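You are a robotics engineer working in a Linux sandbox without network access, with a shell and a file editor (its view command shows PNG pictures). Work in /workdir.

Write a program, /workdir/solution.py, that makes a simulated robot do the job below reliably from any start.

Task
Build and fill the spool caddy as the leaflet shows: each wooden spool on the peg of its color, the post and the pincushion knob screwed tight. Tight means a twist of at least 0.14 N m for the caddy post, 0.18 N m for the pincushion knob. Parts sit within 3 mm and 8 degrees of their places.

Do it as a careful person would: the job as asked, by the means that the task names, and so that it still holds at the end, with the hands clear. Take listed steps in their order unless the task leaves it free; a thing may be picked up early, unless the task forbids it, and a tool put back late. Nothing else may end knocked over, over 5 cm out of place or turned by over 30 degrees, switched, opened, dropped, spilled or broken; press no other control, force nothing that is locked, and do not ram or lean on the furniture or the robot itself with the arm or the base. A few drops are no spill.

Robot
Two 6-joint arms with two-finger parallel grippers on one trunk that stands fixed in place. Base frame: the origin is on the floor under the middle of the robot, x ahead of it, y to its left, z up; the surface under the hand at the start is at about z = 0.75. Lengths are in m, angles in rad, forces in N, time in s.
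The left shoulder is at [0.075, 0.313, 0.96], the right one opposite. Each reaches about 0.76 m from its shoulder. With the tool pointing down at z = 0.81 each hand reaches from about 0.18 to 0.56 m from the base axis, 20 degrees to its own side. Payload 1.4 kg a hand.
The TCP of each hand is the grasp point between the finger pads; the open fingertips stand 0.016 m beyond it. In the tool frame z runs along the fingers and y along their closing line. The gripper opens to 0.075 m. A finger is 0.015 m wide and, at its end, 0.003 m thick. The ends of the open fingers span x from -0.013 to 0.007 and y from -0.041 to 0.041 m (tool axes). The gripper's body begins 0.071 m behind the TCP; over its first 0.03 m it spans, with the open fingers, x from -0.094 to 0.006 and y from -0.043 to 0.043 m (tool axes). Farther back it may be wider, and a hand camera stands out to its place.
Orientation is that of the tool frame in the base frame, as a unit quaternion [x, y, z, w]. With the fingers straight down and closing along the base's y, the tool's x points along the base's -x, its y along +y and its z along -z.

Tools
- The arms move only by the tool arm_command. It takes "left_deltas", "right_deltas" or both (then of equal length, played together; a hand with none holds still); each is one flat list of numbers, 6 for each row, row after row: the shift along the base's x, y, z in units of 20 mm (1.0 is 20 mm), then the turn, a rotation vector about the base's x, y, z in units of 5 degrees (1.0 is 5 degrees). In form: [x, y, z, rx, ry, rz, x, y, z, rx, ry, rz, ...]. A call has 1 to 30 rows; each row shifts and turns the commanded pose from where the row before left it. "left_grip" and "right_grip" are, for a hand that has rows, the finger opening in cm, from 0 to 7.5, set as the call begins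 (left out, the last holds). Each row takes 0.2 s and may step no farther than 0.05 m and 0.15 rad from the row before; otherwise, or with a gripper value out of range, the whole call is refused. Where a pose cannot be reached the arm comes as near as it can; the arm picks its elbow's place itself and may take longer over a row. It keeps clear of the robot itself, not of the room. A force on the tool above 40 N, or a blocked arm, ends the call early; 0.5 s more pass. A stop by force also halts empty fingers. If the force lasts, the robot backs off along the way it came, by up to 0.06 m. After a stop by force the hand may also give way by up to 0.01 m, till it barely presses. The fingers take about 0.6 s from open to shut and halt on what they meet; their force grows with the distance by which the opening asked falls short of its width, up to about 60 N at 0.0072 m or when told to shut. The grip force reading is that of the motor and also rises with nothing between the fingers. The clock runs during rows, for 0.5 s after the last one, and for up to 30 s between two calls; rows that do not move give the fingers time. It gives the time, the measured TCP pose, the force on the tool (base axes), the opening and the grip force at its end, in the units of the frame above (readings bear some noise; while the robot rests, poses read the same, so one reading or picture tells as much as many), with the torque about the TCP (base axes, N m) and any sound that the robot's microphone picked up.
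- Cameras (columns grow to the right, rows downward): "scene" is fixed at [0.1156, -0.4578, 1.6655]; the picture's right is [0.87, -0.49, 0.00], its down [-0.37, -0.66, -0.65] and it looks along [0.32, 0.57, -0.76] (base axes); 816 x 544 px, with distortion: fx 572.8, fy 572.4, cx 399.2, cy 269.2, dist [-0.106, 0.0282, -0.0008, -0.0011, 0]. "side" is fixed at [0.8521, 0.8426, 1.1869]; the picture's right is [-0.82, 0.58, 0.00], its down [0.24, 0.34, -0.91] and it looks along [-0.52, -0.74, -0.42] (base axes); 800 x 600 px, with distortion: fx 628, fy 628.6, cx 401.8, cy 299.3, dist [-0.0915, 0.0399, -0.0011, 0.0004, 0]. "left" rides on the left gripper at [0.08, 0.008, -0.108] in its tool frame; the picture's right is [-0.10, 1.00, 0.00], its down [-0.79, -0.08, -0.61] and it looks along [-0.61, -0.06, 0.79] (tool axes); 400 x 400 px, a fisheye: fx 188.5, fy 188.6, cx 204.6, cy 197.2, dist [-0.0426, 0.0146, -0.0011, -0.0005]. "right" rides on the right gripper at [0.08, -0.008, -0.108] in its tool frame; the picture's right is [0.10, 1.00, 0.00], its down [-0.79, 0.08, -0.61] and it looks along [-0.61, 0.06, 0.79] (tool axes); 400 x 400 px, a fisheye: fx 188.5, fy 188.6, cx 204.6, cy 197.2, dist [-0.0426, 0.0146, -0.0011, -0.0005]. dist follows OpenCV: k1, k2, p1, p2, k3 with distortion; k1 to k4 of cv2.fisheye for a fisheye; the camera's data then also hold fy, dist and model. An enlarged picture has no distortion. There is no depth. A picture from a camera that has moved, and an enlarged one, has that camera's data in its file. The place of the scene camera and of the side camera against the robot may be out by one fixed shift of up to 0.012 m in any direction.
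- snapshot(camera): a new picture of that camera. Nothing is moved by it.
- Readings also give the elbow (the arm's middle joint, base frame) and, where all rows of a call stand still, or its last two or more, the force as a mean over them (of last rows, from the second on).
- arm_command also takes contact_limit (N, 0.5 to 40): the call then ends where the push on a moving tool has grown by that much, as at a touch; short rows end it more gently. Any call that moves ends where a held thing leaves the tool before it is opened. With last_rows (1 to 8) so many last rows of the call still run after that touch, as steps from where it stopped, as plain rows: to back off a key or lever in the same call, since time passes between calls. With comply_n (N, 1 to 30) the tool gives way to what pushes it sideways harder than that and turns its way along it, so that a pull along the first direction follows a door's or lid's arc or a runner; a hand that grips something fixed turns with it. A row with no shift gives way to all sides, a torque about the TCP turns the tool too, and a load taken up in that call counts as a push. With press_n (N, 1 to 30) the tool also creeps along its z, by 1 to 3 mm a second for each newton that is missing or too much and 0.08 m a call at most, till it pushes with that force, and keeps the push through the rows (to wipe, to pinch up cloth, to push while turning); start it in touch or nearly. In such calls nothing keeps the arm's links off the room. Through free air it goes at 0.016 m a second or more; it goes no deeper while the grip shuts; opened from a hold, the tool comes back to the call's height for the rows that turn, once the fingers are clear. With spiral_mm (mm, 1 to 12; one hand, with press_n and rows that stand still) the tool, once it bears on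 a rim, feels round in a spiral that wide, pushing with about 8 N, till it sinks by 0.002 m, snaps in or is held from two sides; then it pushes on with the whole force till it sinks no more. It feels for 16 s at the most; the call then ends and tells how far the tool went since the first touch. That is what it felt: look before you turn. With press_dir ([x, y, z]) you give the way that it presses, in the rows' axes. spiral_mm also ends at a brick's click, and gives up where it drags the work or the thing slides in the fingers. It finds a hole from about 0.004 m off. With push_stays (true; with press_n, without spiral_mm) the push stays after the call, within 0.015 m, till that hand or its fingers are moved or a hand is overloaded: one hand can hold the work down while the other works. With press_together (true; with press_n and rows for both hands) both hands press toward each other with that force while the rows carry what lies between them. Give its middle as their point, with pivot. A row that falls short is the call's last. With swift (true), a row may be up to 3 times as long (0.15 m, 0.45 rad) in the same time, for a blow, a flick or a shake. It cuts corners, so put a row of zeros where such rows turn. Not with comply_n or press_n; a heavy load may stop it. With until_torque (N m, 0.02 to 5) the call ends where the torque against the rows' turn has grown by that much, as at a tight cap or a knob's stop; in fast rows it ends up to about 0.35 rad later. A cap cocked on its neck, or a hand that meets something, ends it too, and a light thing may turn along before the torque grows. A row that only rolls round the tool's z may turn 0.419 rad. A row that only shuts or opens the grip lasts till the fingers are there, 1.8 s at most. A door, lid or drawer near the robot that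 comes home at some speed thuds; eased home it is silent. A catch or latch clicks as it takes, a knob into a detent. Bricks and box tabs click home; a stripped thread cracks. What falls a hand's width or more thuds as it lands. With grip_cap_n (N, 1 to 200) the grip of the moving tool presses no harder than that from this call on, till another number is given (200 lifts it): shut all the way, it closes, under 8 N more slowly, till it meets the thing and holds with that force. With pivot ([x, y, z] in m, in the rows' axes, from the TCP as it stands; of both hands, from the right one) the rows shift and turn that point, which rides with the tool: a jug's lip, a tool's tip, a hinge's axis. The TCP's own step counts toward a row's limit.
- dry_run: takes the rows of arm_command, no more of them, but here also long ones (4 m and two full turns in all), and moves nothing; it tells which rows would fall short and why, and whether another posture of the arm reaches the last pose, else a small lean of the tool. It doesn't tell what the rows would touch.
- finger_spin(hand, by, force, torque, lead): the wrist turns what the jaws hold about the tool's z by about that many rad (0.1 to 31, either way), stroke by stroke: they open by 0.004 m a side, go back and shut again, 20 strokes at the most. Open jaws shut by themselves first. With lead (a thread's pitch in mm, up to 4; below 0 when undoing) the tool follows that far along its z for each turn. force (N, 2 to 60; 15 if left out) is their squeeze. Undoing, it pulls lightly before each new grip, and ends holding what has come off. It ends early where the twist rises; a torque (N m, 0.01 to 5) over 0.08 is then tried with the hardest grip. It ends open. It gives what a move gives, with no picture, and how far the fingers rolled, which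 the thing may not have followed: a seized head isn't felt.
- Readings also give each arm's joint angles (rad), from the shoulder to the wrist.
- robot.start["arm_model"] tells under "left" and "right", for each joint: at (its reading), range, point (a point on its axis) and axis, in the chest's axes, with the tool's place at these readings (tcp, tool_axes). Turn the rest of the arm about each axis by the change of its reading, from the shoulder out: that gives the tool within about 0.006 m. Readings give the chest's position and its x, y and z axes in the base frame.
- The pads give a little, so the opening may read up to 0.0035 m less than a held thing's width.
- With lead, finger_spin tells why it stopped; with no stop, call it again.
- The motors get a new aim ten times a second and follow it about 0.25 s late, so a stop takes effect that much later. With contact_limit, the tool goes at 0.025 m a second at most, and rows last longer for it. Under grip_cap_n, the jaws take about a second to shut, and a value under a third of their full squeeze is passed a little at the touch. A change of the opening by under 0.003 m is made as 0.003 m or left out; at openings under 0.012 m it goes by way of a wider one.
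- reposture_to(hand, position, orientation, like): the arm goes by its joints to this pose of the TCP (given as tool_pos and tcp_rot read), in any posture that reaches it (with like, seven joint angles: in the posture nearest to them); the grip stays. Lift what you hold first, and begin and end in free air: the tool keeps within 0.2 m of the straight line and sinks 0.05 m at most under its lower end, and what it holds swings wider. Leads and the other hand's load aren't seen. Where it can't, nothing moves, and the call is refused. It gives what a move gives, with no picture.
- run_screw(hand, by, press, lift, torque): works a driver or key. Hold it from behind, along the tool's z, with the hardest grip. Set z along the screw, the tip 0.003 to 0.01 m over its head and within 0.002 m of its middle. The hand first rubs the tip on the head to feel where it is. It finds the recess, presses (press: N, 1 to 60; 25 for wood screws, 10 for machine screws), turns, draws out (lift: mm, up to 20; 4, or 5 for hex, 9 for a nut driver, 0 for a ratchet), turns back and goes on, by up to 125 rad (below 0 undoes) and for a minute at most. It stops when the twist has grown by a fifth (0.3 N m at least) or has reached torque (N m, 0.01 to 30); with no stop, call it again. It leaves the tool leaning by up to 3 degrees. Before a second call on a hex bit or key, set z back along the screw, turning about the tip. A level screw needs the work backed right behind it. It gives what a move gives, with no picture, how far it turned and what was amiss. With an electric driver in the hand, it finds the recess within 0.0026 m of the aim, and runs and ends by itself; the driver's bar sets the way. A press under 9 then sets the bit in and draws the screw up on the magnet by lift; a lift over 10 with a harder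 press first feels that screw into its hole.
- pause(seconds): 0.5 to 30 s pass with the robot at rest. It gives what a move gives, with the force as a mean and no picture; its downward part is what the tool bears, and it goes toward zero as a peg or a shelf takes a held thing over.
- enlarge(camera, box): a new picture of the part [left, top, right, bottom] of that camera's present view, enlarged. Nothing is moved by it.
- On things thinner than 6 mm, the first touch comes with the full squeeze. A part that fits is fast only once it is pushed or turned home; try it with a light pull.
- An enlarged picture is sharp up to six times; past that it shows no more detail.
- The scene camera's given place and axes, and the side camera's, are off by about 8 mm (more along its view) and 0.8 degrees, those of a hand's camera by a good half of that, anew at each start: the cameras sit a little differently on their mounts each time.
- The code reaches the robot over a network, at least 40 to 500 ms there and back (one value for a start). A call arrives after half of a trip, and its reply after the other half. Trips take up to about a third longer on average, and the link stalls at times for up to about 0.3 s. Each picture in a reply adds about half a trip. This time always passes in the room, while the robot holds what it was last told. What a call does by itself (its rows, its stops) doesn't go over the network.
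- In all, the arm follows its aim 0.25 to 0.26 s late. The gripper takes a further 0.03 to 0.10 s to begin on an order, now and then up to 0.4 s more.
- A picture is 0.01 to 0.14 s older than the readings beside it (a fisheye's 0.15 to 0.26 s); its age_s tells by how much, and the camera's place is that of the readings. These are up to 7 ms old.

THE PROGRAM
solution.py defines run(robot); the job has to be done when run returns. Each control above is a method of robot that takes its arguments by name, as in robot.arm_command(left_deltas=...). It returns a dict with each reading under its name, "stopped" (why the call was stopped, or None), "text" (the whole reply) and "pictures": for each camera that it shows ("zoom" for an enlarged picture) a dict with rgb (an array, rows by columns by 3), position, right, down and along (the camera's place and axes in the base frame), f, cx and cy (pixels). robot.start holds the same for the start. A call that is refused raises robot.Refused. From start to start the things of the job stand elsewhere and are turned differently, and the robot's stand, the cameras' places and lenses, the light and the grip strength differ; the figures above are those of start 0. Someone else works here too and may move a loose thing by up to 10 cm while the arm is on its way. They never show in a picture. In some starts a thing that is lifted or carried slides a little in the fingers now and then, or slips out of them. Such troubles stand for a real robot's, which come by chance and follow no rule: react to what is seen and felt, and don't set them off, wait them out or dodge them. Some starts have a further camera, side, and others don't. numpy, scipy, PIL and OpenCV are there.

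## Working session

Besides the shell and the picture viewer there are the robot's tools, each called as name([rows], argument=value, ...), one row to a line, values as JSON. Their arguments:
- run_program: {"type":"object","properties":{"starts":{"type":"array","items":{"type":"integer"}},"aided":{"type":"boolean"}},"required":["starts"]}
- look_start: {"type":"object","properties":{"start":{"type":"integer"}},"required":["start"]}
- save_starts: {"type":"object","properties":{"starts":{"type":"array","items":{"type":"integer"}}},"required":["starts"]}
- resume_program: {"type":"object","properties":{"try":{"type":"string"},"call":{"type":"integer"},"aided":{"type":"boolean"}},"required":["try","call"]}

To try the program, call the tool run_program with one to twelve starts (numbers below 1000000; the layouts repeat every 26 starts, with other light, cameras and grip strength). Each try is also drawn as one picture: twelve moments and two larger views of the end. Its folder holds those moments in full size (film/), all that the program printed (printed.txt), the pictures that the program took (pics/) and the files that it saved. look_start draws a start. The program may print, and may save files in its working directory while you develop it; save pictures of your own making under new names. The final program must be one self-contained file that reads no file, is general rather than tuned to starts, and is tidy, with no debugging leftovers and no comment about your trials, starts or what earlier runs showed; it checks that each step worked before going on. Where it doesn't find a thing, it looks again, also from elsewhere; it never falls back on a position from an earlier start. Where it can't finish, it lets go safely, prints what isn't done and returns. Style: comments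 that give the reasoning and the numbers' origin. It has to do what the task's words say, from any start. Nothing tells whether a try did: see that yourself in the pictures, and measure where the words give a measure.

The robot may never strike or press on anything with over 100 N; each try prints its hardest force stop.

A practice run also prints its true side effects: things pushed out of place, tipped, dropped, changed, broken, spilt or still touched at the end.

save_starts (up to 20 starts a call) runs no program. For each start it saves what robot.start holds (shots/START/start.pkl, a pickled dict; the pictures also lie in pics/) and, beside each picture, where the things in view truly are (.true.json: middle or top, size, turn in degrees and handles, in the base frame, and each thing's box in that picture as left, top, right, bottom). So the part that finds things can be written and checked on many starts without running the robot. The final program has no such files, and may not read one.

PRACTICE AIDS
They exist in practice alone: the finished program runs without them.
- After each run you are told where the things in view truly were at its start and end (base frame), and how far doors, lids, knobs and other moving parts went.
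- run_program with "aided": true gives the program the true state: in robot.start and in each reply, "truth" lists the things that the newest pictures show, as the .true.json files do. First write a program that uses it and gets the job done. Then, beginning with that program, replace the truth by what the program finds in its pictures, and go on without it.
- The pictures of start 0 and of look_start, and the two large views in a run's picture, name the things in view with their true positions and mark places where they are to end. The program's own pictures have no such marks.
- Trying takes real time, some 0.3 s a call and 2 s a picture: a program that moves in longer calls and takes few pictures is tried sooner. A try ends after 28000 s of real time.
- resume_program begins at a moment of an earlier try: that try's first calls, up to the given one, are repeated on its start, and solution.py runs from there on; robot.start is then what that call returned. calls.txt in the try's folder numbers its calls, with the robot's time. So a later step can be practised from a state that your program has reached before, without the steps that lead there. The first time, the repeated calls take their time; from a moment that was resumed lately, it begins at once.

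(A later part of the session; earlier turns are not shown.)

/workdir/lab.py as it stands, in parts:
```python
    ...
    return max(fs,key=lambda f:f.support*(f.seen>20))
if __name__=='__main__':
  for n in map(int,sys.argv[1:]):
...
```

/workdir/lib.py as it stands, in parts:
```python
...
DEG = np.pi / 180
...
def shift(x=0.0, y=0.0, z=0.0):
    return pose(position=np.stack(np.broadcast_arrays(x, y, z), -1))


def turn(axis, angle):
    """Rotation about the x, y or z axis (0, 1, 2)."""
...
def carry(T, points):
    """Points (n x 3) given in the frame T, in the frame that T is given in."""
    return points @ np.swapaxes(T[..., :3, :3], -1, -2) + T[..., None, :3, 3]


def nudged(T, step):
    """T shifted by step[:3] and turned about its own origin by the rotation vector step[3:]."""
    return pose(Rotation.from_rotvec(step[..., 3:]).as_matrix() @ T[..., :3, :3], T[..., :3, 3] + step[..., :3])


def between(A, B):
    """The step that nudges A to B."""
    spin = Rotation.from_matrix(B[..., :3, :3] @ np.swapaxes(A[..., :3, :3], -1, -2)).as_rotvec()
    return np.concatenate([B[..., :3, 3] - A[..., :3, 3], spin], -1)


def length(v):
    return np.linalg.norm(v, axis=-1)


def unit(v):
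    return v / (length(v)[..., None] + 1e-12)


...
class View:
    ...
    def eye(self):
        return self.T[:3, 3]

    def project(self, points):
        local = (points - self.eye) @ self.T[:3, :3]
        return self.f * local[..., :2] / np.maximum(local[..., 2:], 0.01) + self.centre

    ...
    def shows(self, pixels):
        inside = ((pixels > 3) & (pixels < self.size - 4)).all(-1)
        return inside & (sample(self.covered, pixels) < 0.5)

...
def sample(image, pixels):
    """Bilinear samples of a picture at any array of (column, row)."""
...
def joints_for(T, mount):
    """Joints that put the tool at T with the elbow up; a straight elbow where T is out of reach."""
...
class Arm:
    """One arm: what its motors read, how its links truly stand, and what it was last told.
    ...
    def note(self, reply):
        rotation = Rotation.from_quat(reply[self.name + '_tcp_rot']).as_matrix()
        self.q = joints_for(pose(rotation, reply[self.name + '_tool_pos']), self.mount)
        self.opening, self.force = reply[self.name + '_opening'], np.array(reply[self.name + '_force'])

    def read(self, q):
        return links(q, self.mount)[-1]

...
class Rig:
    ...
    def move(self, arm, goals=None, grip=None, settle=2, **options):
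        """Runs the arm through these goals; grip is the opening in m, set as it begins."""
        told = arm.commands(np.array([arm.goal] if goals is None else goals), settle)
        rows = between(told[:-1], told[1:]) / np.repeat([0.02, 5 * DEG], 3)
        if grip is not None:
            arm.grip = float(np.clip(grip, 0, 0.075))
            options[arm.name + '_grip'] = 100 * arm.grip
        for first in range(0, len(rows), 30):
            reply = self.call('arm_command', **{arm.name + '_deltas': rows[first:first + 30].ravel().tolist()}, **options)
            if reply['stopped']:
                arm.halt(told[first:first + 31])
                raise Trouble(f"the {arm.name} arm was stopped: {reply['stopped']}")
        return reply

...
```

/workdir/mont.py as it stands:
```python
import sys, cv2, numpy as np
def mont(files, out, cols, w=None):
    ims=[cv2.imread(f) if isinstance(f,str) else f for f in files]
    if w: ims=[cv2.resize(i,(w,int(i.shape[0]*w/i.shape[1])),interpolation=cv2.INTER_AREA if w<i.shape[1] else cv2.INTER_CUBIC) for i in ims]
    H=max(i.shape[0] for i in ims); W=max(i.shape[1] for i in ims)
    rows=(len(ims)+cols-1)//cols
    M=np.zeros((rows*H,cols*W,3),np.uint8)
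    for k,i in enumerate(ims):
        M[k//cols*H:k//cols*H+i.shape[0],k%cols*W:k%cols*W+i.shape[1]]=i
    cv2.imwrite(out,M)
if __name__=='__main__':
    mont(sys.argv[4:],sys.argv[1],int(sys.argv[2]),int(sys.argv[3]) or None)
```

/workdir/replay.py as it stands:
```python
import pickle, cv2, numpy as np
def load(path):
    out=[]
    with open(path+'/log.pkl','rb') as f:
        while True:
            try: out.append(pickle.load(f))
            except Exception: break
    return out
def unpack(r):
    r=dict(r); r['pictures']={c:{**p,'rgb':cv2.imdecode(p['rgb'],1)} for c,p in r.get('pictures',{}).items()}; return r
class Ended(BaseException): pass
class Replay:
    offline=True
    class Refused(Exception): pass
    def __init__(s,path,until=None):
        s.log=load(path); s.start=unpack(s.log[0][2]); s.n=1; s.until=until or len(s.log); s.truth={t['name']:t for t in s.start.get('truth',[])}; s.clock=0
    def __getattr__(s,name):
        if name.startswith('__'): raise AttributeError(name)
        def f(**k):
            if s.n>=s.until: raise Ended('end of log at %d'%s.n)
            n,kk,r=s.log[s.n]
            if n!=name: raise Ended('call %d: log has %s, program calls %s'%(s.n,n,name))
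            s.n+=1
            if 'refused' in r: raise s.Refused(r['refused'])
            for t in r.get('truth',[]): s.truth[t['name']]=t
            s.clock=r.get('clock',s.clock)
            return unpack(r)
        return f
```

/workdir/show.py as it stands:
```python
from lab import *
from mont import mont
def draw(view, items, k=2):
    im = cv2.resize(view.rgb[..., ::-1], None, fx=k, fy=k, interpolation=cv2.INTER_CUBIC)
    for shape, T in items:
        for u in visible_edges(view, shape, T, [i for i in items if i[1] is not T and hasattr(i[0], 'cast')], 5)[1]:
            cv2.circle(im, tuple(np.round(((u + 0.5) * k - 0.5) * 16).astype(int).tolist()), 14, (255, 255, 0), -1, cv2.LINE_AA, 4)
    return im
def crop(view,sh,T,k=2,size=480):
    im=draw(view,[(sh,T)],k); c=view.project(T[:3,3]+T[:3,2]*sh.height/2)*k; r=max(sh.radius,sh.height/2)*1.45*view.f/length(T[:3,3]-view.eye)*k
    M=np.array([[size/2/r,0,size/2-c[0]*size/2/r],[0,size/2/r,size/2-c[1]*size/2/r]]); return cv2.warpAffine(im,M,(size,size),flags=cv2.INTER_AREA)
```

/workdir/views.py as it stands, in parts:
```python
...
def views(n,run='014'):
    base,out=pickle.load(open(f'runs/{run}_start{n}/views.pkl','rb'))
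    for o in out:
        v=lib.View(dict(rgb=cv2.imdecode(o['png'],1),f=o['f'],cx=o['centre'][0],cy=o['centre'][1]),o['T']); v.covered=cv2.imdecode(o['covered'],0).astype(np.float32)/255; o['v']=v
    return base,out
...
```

View /workdir/v/a.png

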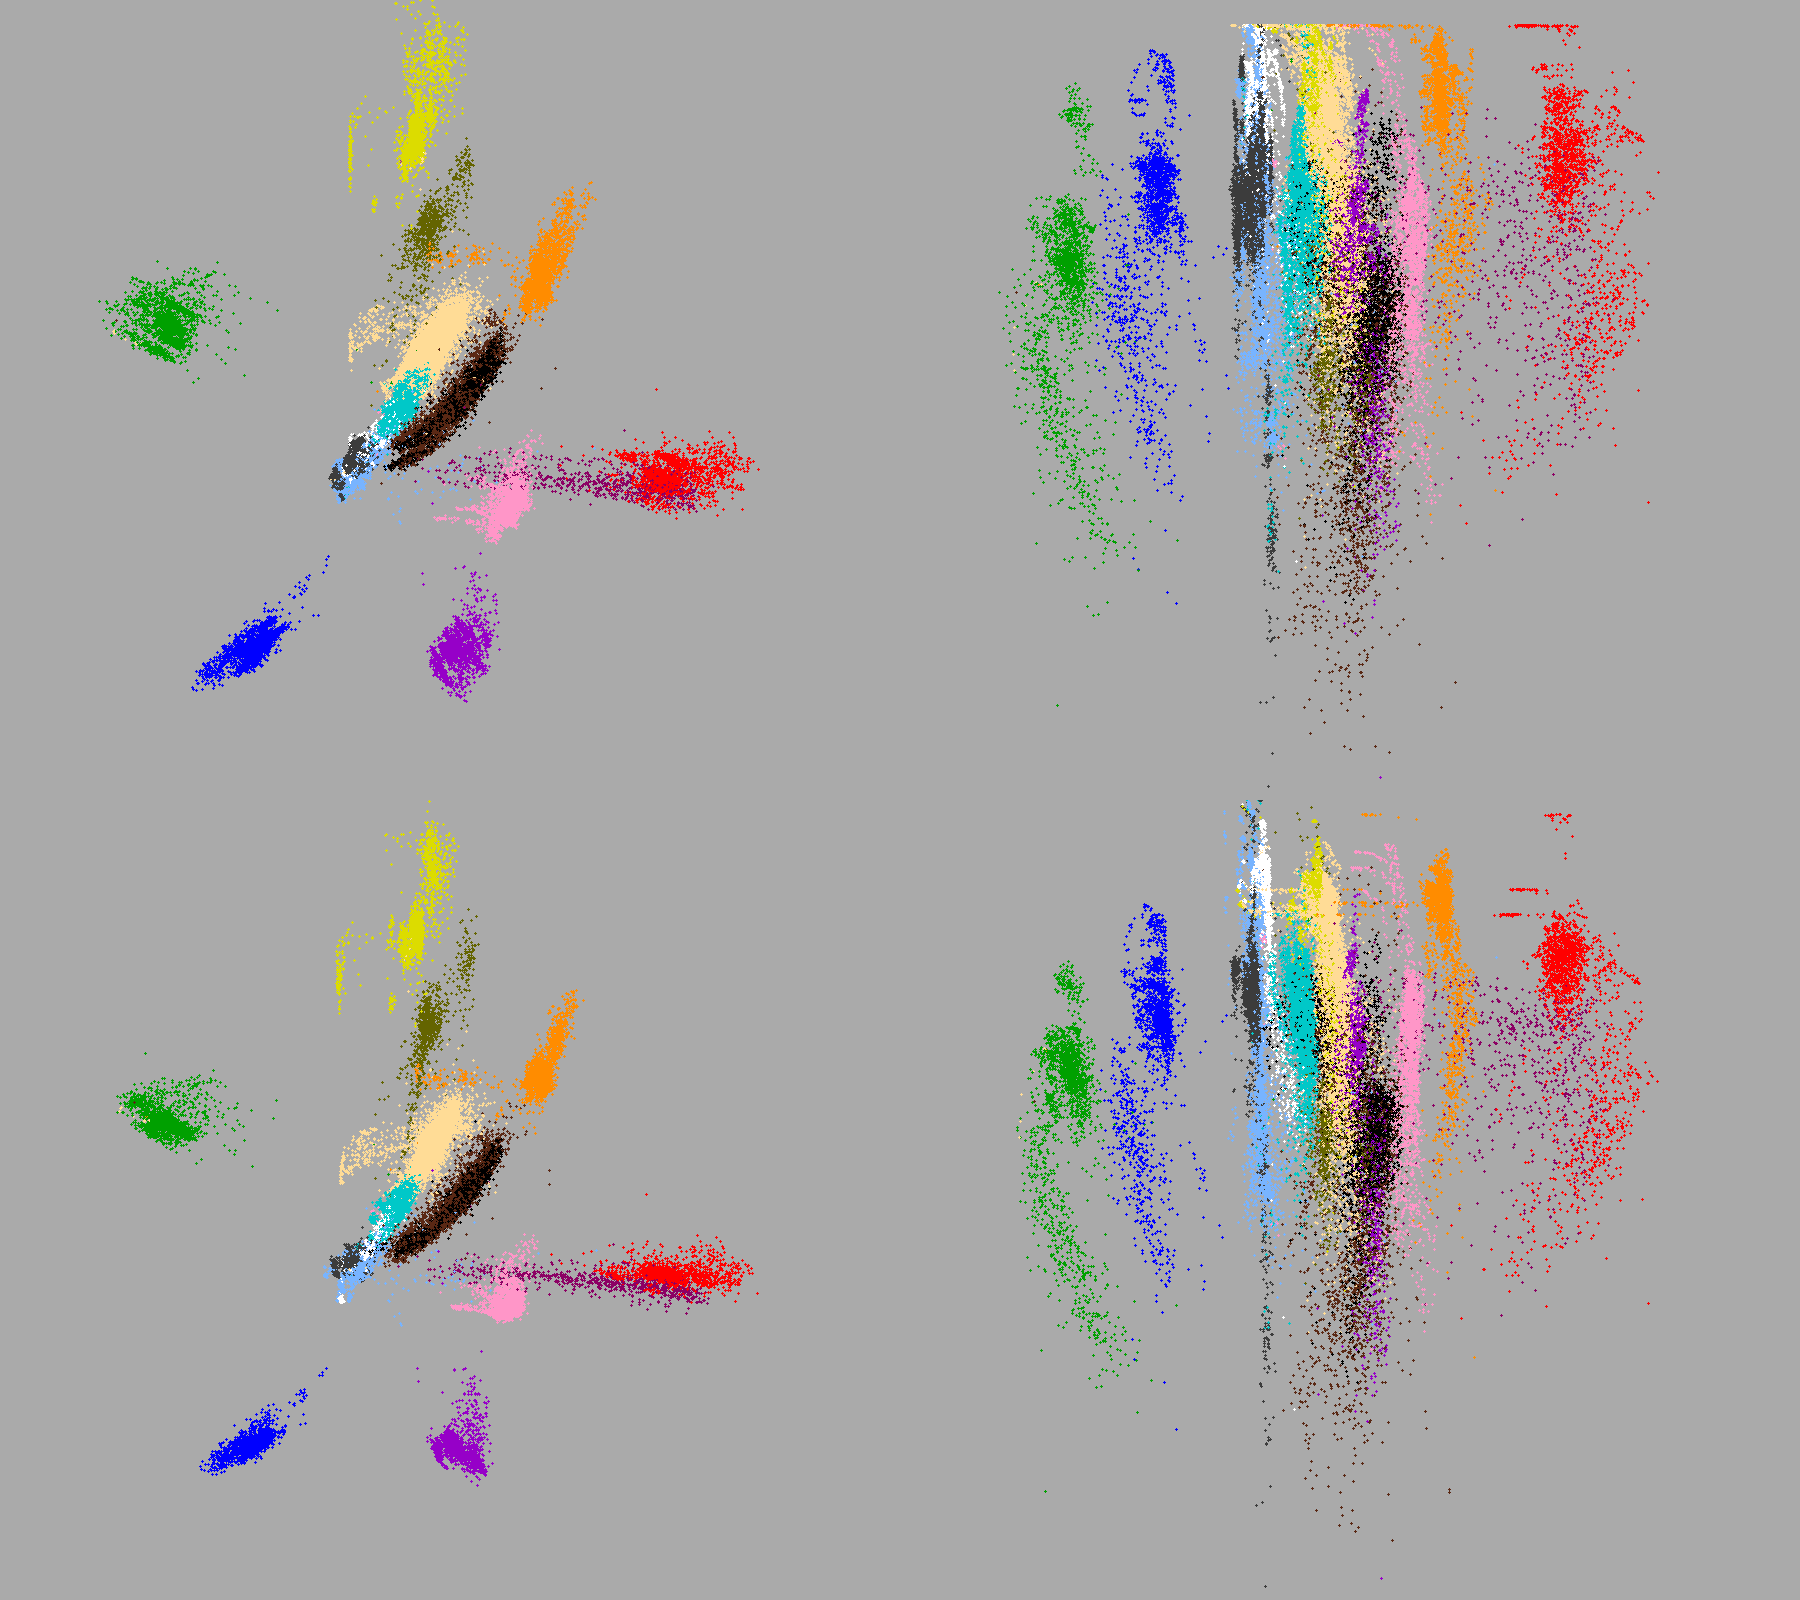

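```bash
cd /workdir && cat > leaf.py <<'E'
from show import *
from scipy.optimize import minimize
class Outline:
    def __init__(s,c): s.c=np.array(c,float)
    def edges(s,eye,spacing):
        P,T=[],[]
        for a,b in zip(s.c,np.roll(s.c,-1,0)):
            n=int(np.clip(length(b-a)/spacing,3,60)); P.append(a+np.linspace(.03,.97,n)[:,None]*(b-a)); T.append(np.tile(unit(b-a),(n,1)))
        P=np.vstack(P); return P,np.vstack(T),np.ones(len(P))
def leaflet(w,l,a,z0): return Outline([(0,-w/2,z0),(0,w/2,z0),(l*np.cos(a),w/2,z0+l*np.sin(a)),(l*np.cos(a),-w/2,z0+l*np.sin(a))])
if __name__=='__main__':
    ims=[]
    for n in (14,15):
        base,out=views(n)
        for o in [o for o in out if o['kind']=='leaflet'][:4]:
            im=draw(o['v'],[(leaflet(.37,.33,53*DEG,0),shift(0.655,base[1,3]-0.03,0.75))],2); ims.append(im)
    mont(ims,'v/a.png',4,490)
E
python3 leaf.py
```

```text
(no output)
```

View /workdir/v/a.png

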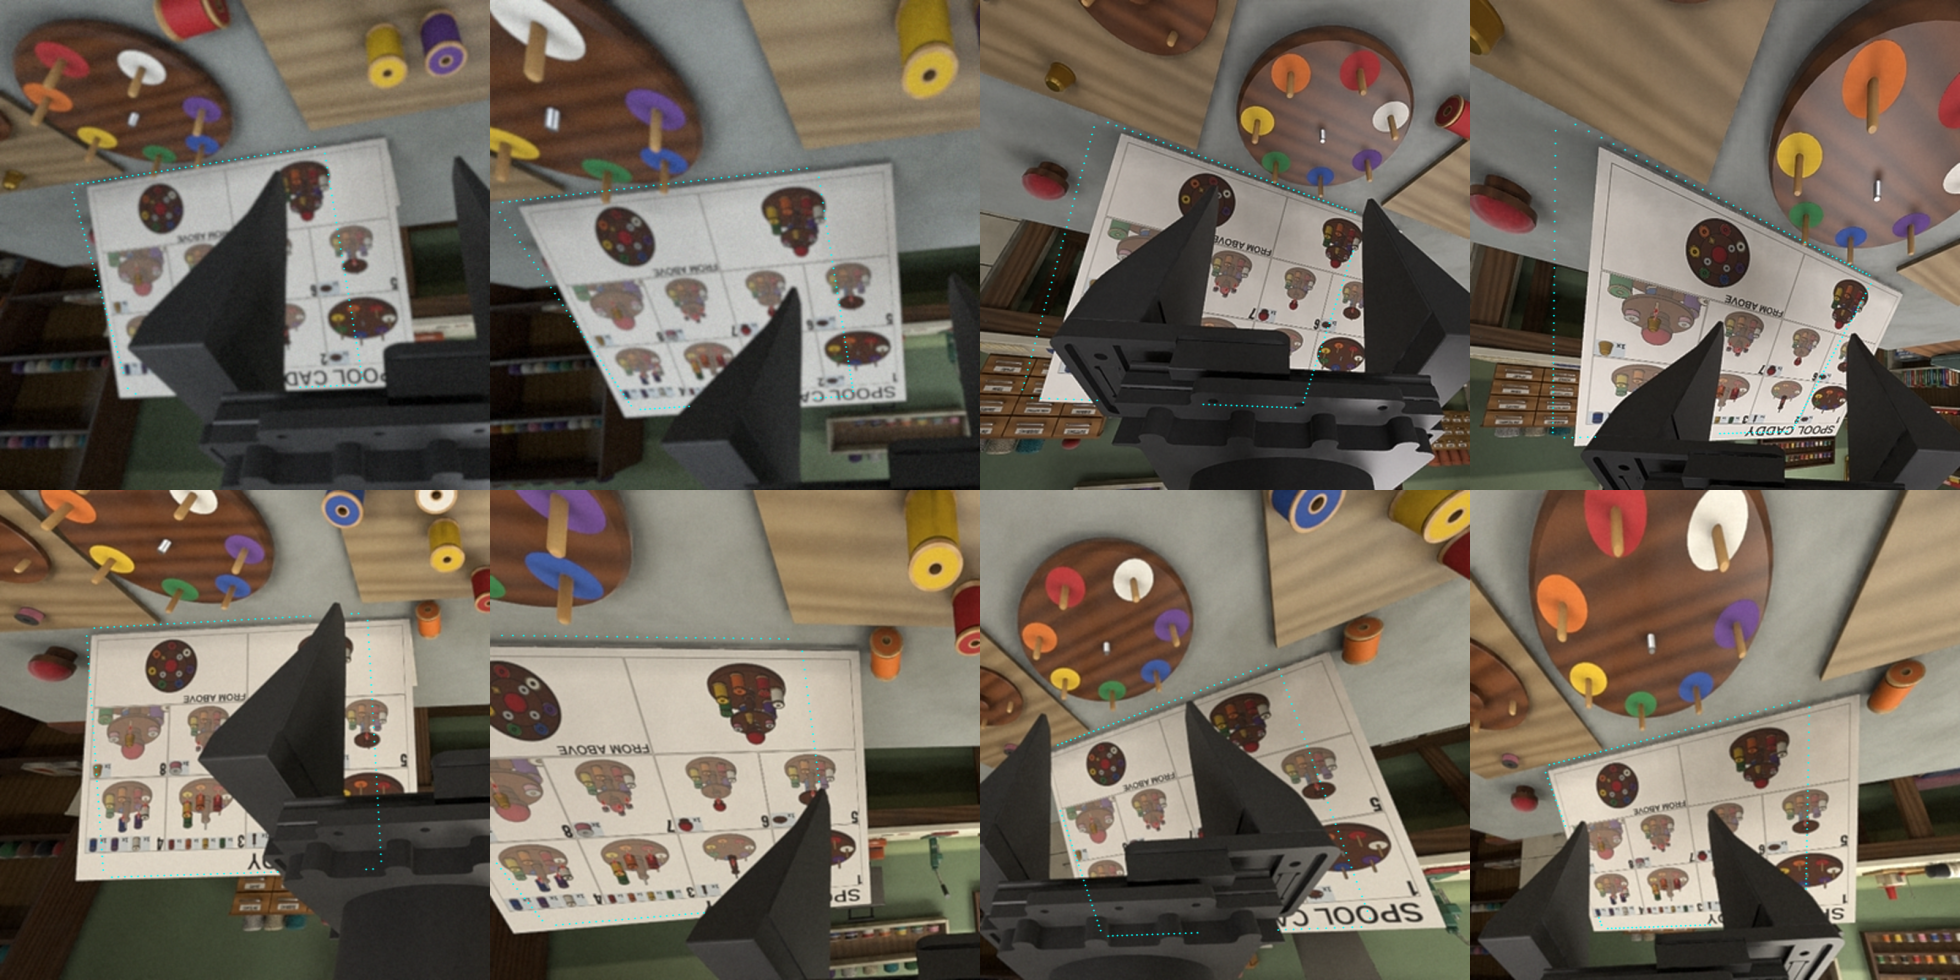

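```bash
cd /workdir && cat > leaf2.py <<'E'
from leaf import *
res=[];ims=[]
for n in (14,15,8,2,12):
    base,out=views(n); V=[o['v'] for o in out if o['kind']=='leaflet' or (o['kind']=='wide' and o['cam']=='scene' and n in (12,14,15) and o['patch'][0]>base[0,3]-0.01 and abs(o['patch'][1]-base[1,3])<0.3)]
    W=[np.clip(v.smooth.min(2),60,190) for v in V]
    for v in V: v.covered=np.maximum(v.covered,cv2.dilate((v.smooth.max(2)<0).astype(np.float32),np.ones((3,3))))
    def score(x,s,B):
        o=leaflet(*x[3:]); T=shift(x[0],x[1],base[2,3])@turn(2,x[2]); u=np.linspace(.02,.98,40)[:,None,None]
        P=carry(T,(o.c*(1-u)+np.roll(o.c,-1,0)*u).reshape(-1,3)); D=np.tile(np.roll(o.c,-1,0)-o.c,(40,1))@T[:3,:3].T; mid=P.mean(0); tot=0
        for v,b in zip(V,B):
            px=v.project(P); t=unit(v.project(P+1e-4*D)-px); nn=t[:,::-1]*[-1,1]; nn*=np.sign(((v.project(mid)-px)*nn).sum(1))[:,None]
            tot+=(np.clip(sample(b,px+s*nn)-sample(b,px-s*nn),-10,50)*v.shows(px)).sum()
        return -tot
    x=np.array([0.66,base[1,3],0,0.425,0.32,53*DEG,0.003]); 
    if n==12: x[:3]=base[0,3]+0.095,base[1,3]+0.095,45*DEG
    sc=np.array([.01,.02,.03,.01,.01,.03,.003])
    for s in (12,6,3,1.5):
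        B=[cv2.GaussianBlur(w,(0,0),s*0.6) for w in W]
        r=minimize(lambda y:score(x+y*sc,s,B),np.zeros(7),method='Nelder-Mead',options=dict(initial_simplex=np.r_[np.zeros((1,7)),np.eye(7)*s/8],maxfev=500)); x=x+r.x*sc
    print(n,(x[:2]-base[:2,3])*1000,x[2]/DEG,x[3:5]*1000,x[5]/DEG,x[6]*1000,r.fun)
    for v in V[-2:]: ims.append(draw(v,[(leaflet(*x[3:]),shift(x[0],x[1],base[2,3])@turn(2,x[2]))],2))
mont(ims,'v/a.png',5,390)
E
python3 leaf2.py
```

```text
14 [117.34  21.28] 0.588942516171117 [420.99 300.77] 60.10078228884512 3.790601575059041 -47241.35546875
15 [146.98  -2.33] -0.16994900454435424 [419.99 299.26] 59.99683735097712 5.0028819576580625 -38017.43359375
8 [118.12 -21.57] 3.0496747406090994 [420.62 301.32] 59.616190372849815 4.890593093731897 -29266.80078125
2 [114.64   0.05] -0.5860779480504357 [422.23 302.6 ] 60.086276279044654 3.62720154374774 -26050.666015625
12 [96.32 98.74] 45.62398357689137 [420.14 298.25] 59.93598179080863 5.566392558094253 -32457.0390625
```

```bash
cd /workdir && python3 - <<'E'
import os,sys; os.chdir('/workdir'); sys.path.insert(0,'.')
from replay import *; from mont import mont
ims=[]
for run in ('013_start4','012_start4','011_start4','009_start0','008_start0'):
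    try: L=load('runs/'+run)
    except Exception as e: continue
    z=[(i,k['camera']) for i,(n,k,r) in enumerate(L) if n=='enlarge' and k['camera'] in('scene','side') and k['box'][2]-k['box'][0]<200]
    print(run,z)
    for i,c in z[-6:]: ims.append((255*(unpack(L[i][2])['pictures']['zoom']['rgb'][...,::-1]/255.)**0.5).astype(np.uint8))
mont(ims[:12],'v/a.png',3,660)
E
```

```text
013_start4 [(24, 'scene'), (25, 'side')]
012_start4 [(10, 'scene'), (11, 'side'), (34, 'scene'), (35, 'side'), (53, 'scene'), (54, 'side'), (75, 'scene'), (76, 'side'), (99, 'scene'), (100, 'side'), (111, 'scene'), (112, 'side'), (139, 'scene'), (140, 'side')]
011_start4 [(10, 'scene'), (11, 'side')]
009_start0 [(48, 'scene'), (49, 'side')]
```

View /workdir/v/a.png

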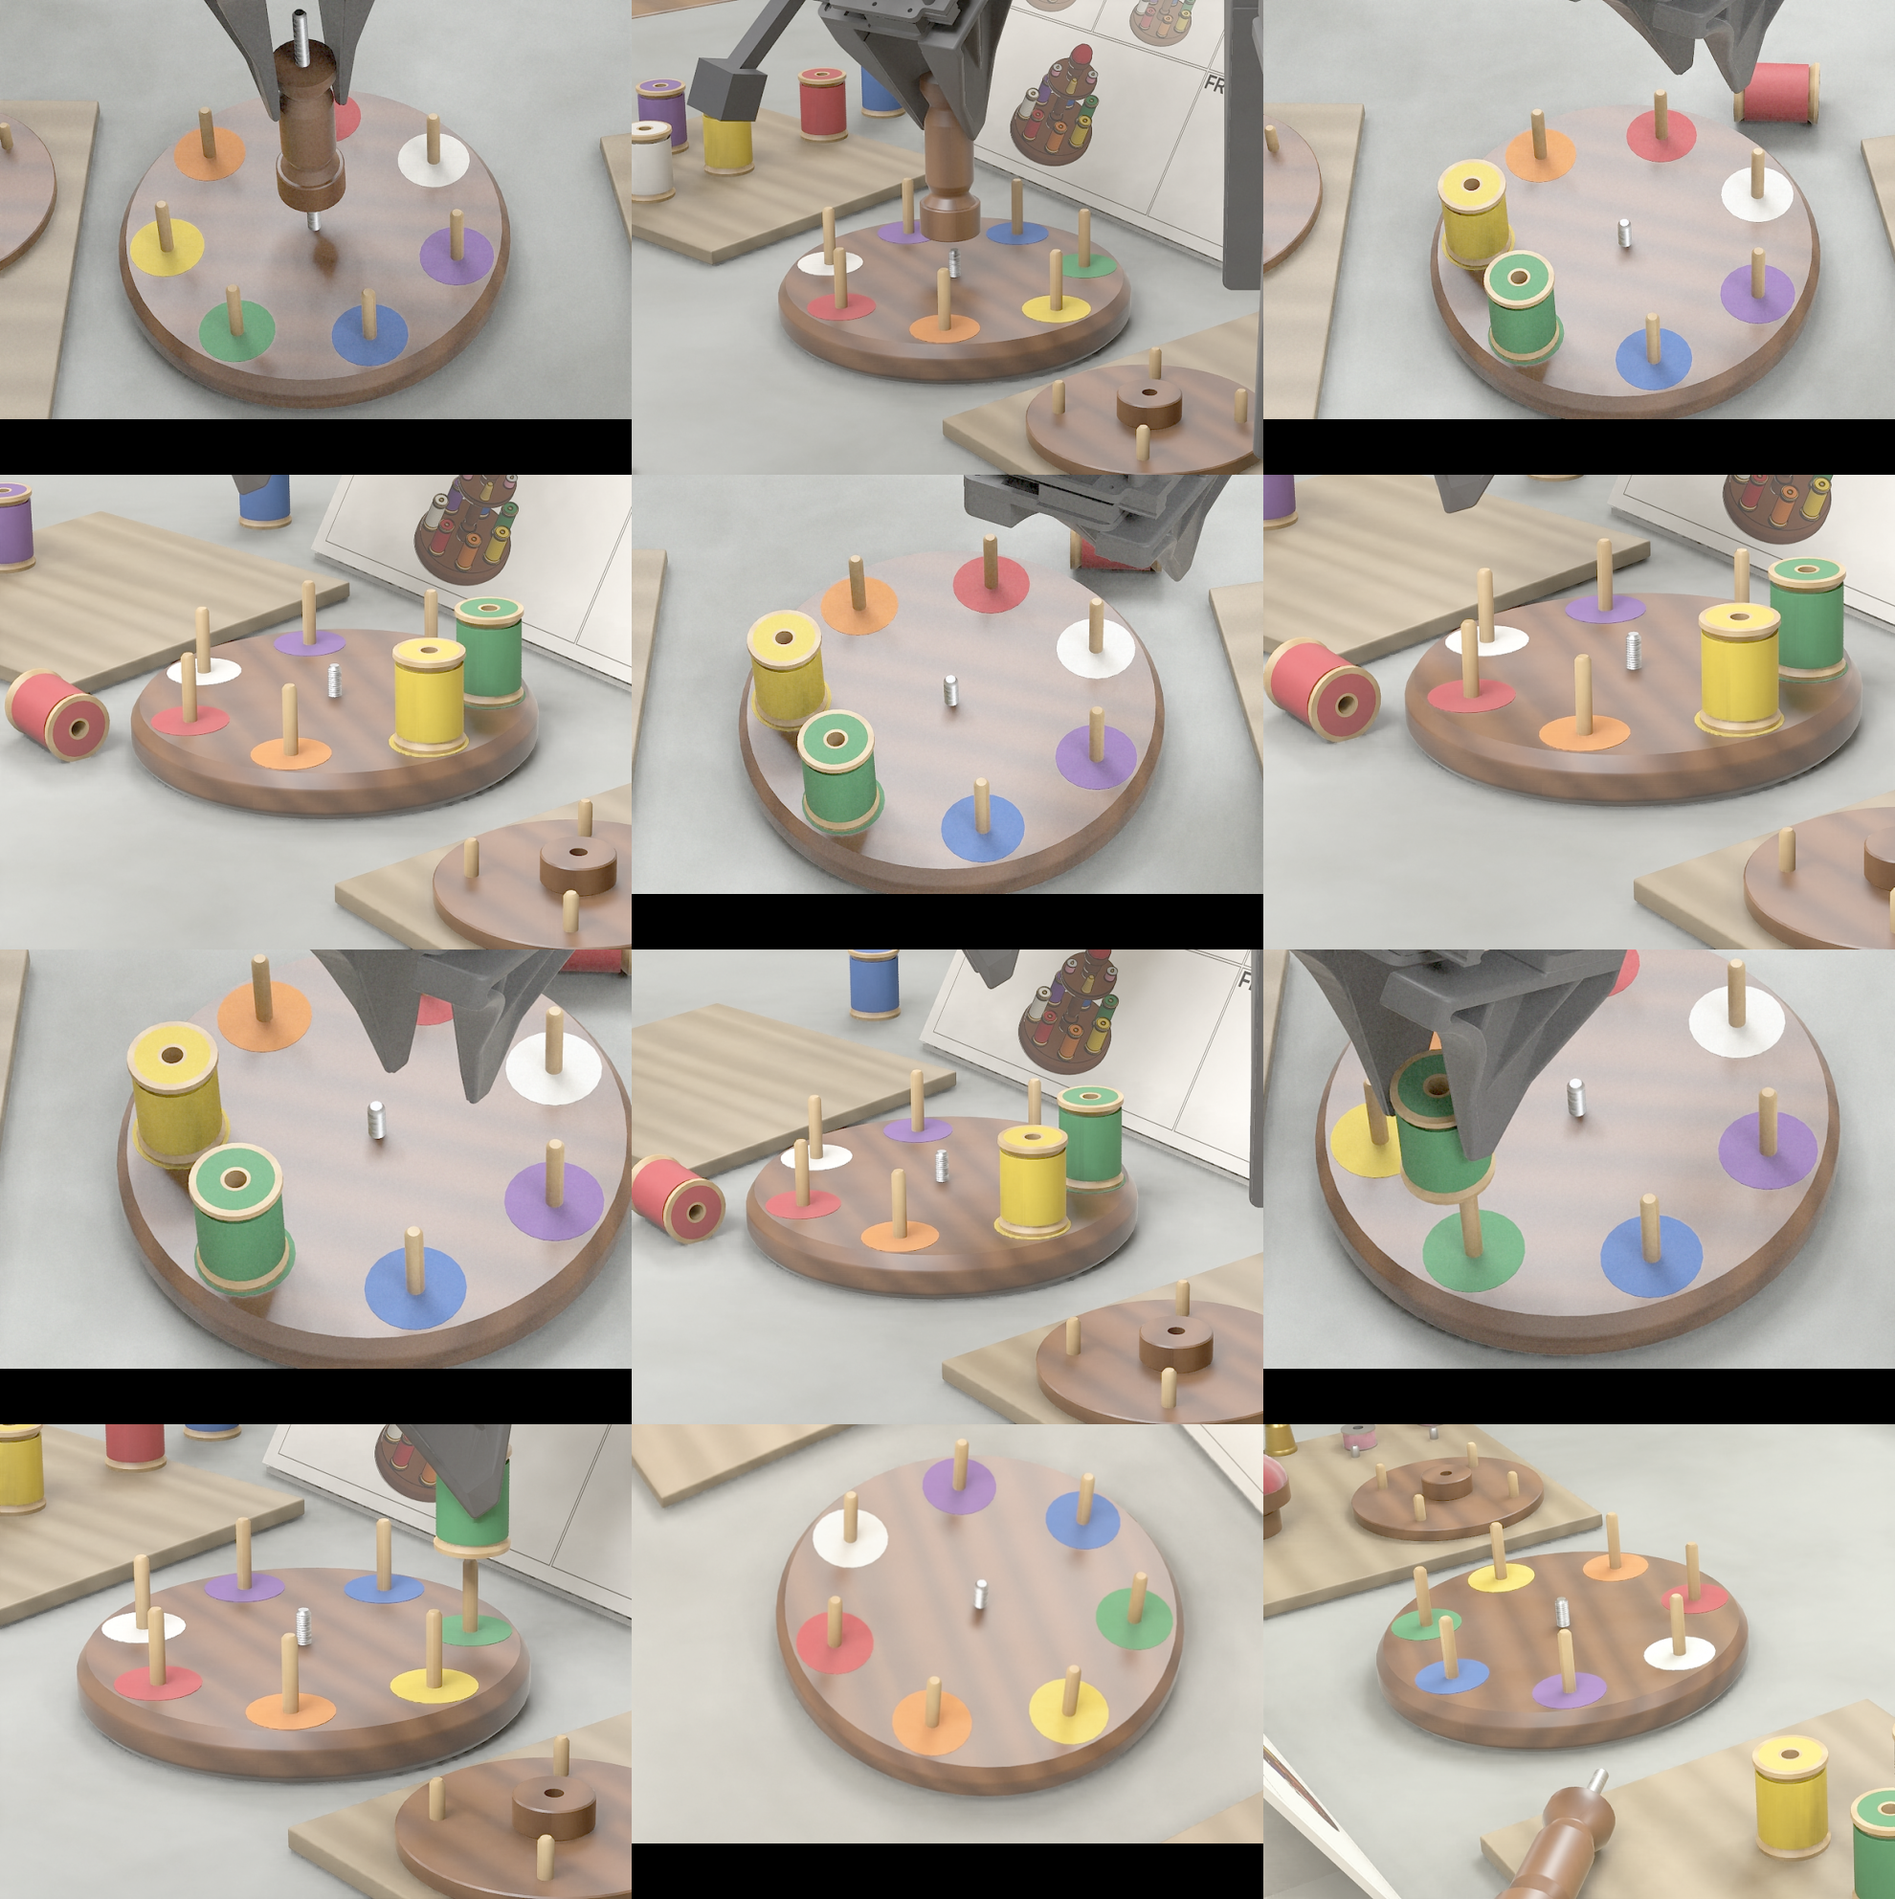

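```bash
cd /workdir && cat > stiff.py <<'E'
from lib import *
from replay import *
np.set_printoptions(precision=3,suppress=True,linewidth=200)
def track(path,name='left'):
    L=load(path); s=unpack(L[0][2]); arm=Arm(name,s); told=arm.told.copy(); out=[]
    for i,(n,k,r) in enumerate(L[1:],1):
        if n!='arm_command' or name+'_deltas' not in k: continue
        for row in np.reshape(k[name+'_deltas'],(-1,6)): told=nudged(told,row*np.repeat([0.02,5*DEG],3))
        arm.note(r); q=arm.q; J=between(arm.read(q),arm.read(q+1e-5*np.eye(6))).T/1e-5
        out.append((i,joints_for(told,arm.mount)-q,J.T@np.r_[r[name+'_force'],r[name+'_moment']],np.array(r[name+'_force']),np.array(r[name+'_moment']),q))
    return out
if __name__=='__main__':
    for p in ('runs/014_start8','runs/014_start3','runs/014_start14'):
        o=track(p); E=np.array([x[1] for x in o]); T=np.array([x[2] for x in o])
        print(p,[(np.polyfit(E[:,j],T[:,j],1).round(2).tolist(),np.corrcoef(E[:,j],T[:,j])[0,1].round(2)) for j in range(6)])
        for x in o[3:7]: print(x[1]*1000,x[2])
E
python3 stiff.py; grep -E "stroke|F " runs/013_start4/say.txt | cut -c1-200 | head -20
```

```text
runs/014_start8 [([-31.32, 0.06], np.float64(-0.43)), ([6.07, -0.3], np.float64(0.13)), ([-141.49, 0.29], np.float64(-0.89)), ([30.65, -0.08], np.float64(0.32)), ([-1.74, 0.05], np.float64(-0.11)), ([-2.33, 0.02], np.float64(-0.41))]
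[ -3.389   2.512  16.348 -16.138   8.576 -10.458] [ 0.305 -0.546 -0.974 -0.167  0.127  0.094]
[ -5.198  12.378  16.336 -15.395  11.872  -7.043] [ 0.472 -0.724 -0.866 -0.071  0.014  0.039]
[ -4.63   17.067  10.504 -11.307  12.846 -10.122] [ 0.428 -1.204 -0.636  0.183 -0.141 -0.057]
[ -3.022  17.127   0.583 -13.48   11.625 -10.025] [ 0.037 -0.167  0.665  1.05   0.014 -0.07 ]
runs/014_start3 [([-30.45, 0.1], np.float64(-0.56)), ([12.91, -0.1], np.float64(0.27)), ([-111.72, 0.07], np.float64(-0.76)), ([-13.94, 0.21], np.float64(-0.13)), ([-0.34, 0.08], np.float64(-0.03)), ([-1.93, 0.05], np.float64(-0.17))]
[ -8.828  24.57    3.824  -9.77   18.355 -11.638] [ 0.713 -0.859 -0.562 -0.006  0.022  0.02 ]
[ -3.859   9.365   9.302 -21.515  13.128 -11.258] [ 0.042  1.983  3.222  3.039 -0.029 -0.432]
[ -8.446  24.647   2.308 -10.713  13.619  -7.711] [ 0.39  -1.188 -0.859  0.046  0.121  0.109]
[ -6.033  18.674  10.91  -17.473  21.709  -5.128] [ 0.377 -0.554 -0.724 -0.011  0.361  0.139]
runs/014_start14 [([-30.7, 0.23], np.float64(-0.64)), ([10.31, -0.27], np.float64(0.18)), ([-96.98, 0.3], np.float64(-0.86)), ([38.55, 0.36], np.float64(0.42)), ([4.75, 0.05], np.float64(0.4)), ([-3.58, 0.05], np.float64(-0.46))]
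[-10.512  11.685  15.254 -16.526  13.454 -12.886] [ 0.105 -0.025  0.643  0.701 -0.014  0.077]
[ -5.264  21.519 -16.138  12.253   8.811  -5.214] [ 0.66   2.544  4.018  3.487  0.086 -0.212]
[ -7.99   15.351  21.546 -17.318  15.313  -8.111] [ 0.51  -1.667 -1.355 -0.421 -0.212  0.095]
[ -8.991  16.654  16.218 -12.91   16.208  -7.016] [ 0.406 -1.176 -1.093 -0.215 -0.144  0.08 ]
[30 125] F [1.9 0.2 2.9]
[32 127] F [0.5 0.1 2.7]
[33 131] stroke 0 F [-10.8   3.4   0.3] M [0.02, 0.13, 0.11] err [-0.31  0.68  1.66 -0.3   0.14  1.17] 
[39 143] stroke 1 F [-11.7   2.7   0.6] M [0.08, 0.18, 0.1] err [ 0.55  0.35  3.99 -0.5   0.08  1.18] 
[45 155] stroke 2 F [-11.2   3.2   1.3] M [0.06, 0.15, 0.16] err [ 0.17  0.46  4.34 -0.36  0.39  1.08] 
[51 167] stroke 3 F [-11.8   3.    0.8] M [0.06, 0.14, 0.13] err [ 0.21 -0.86  4.63 -0.57  0.2   0.79] 
[57 179] stroke 4 F [-10.5   1.6   0.3] M [0.07, 0.18, 0.12] err [-0.43 -2.42  4.65 -0.66  0.24  0.69] 
[63 191] stroke 5 F [-11.    3.8   1.3] M [0.03, 0.16, 0.12] err [-1.51 -1.32  5.31 -1.    0.46  0.86] 
[69 203] stroke 6 F [-11.9   2.8  -0.1] M [0.06, 0.23, 0.17] err [ 0.07 -3.41  5.16 -0.83  0.21  0.62] 
[75 215] stroke 7 F [-12.    3.7   0.5] M [0.05, 0.12, 0.12] err [-0.97 -1.02  5.95 -0.74  0.52  0.77] 
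[81 227] stroke 8 F [-11.7   3.7  -0.2] M [0.05, 0.2, 0.14] err [ 0.24 -2.43  5.51 -0.82  0.26  0.77] 
[87 239] stroke 9 F [-12.7   3.5   2.1] M [0.12, 0.01, 0.09] err [-0.84 -0.22  6.38 -0.47  0.59  0.67] 
[93 251] stroke 10 F [-11.5   2.5  -0.3] M [-0.04, 0.12, 0.35] err [ 3.33 -3.87  7.27 -1.42 -0.12  1.49] 
[99 263] stroke 11 F [-10.5   1.8   0.2] M [0.11, 0.16, 0.37] err [ 5.23 -2.98  7.92 -1.66 -0.22  1.43] 
```

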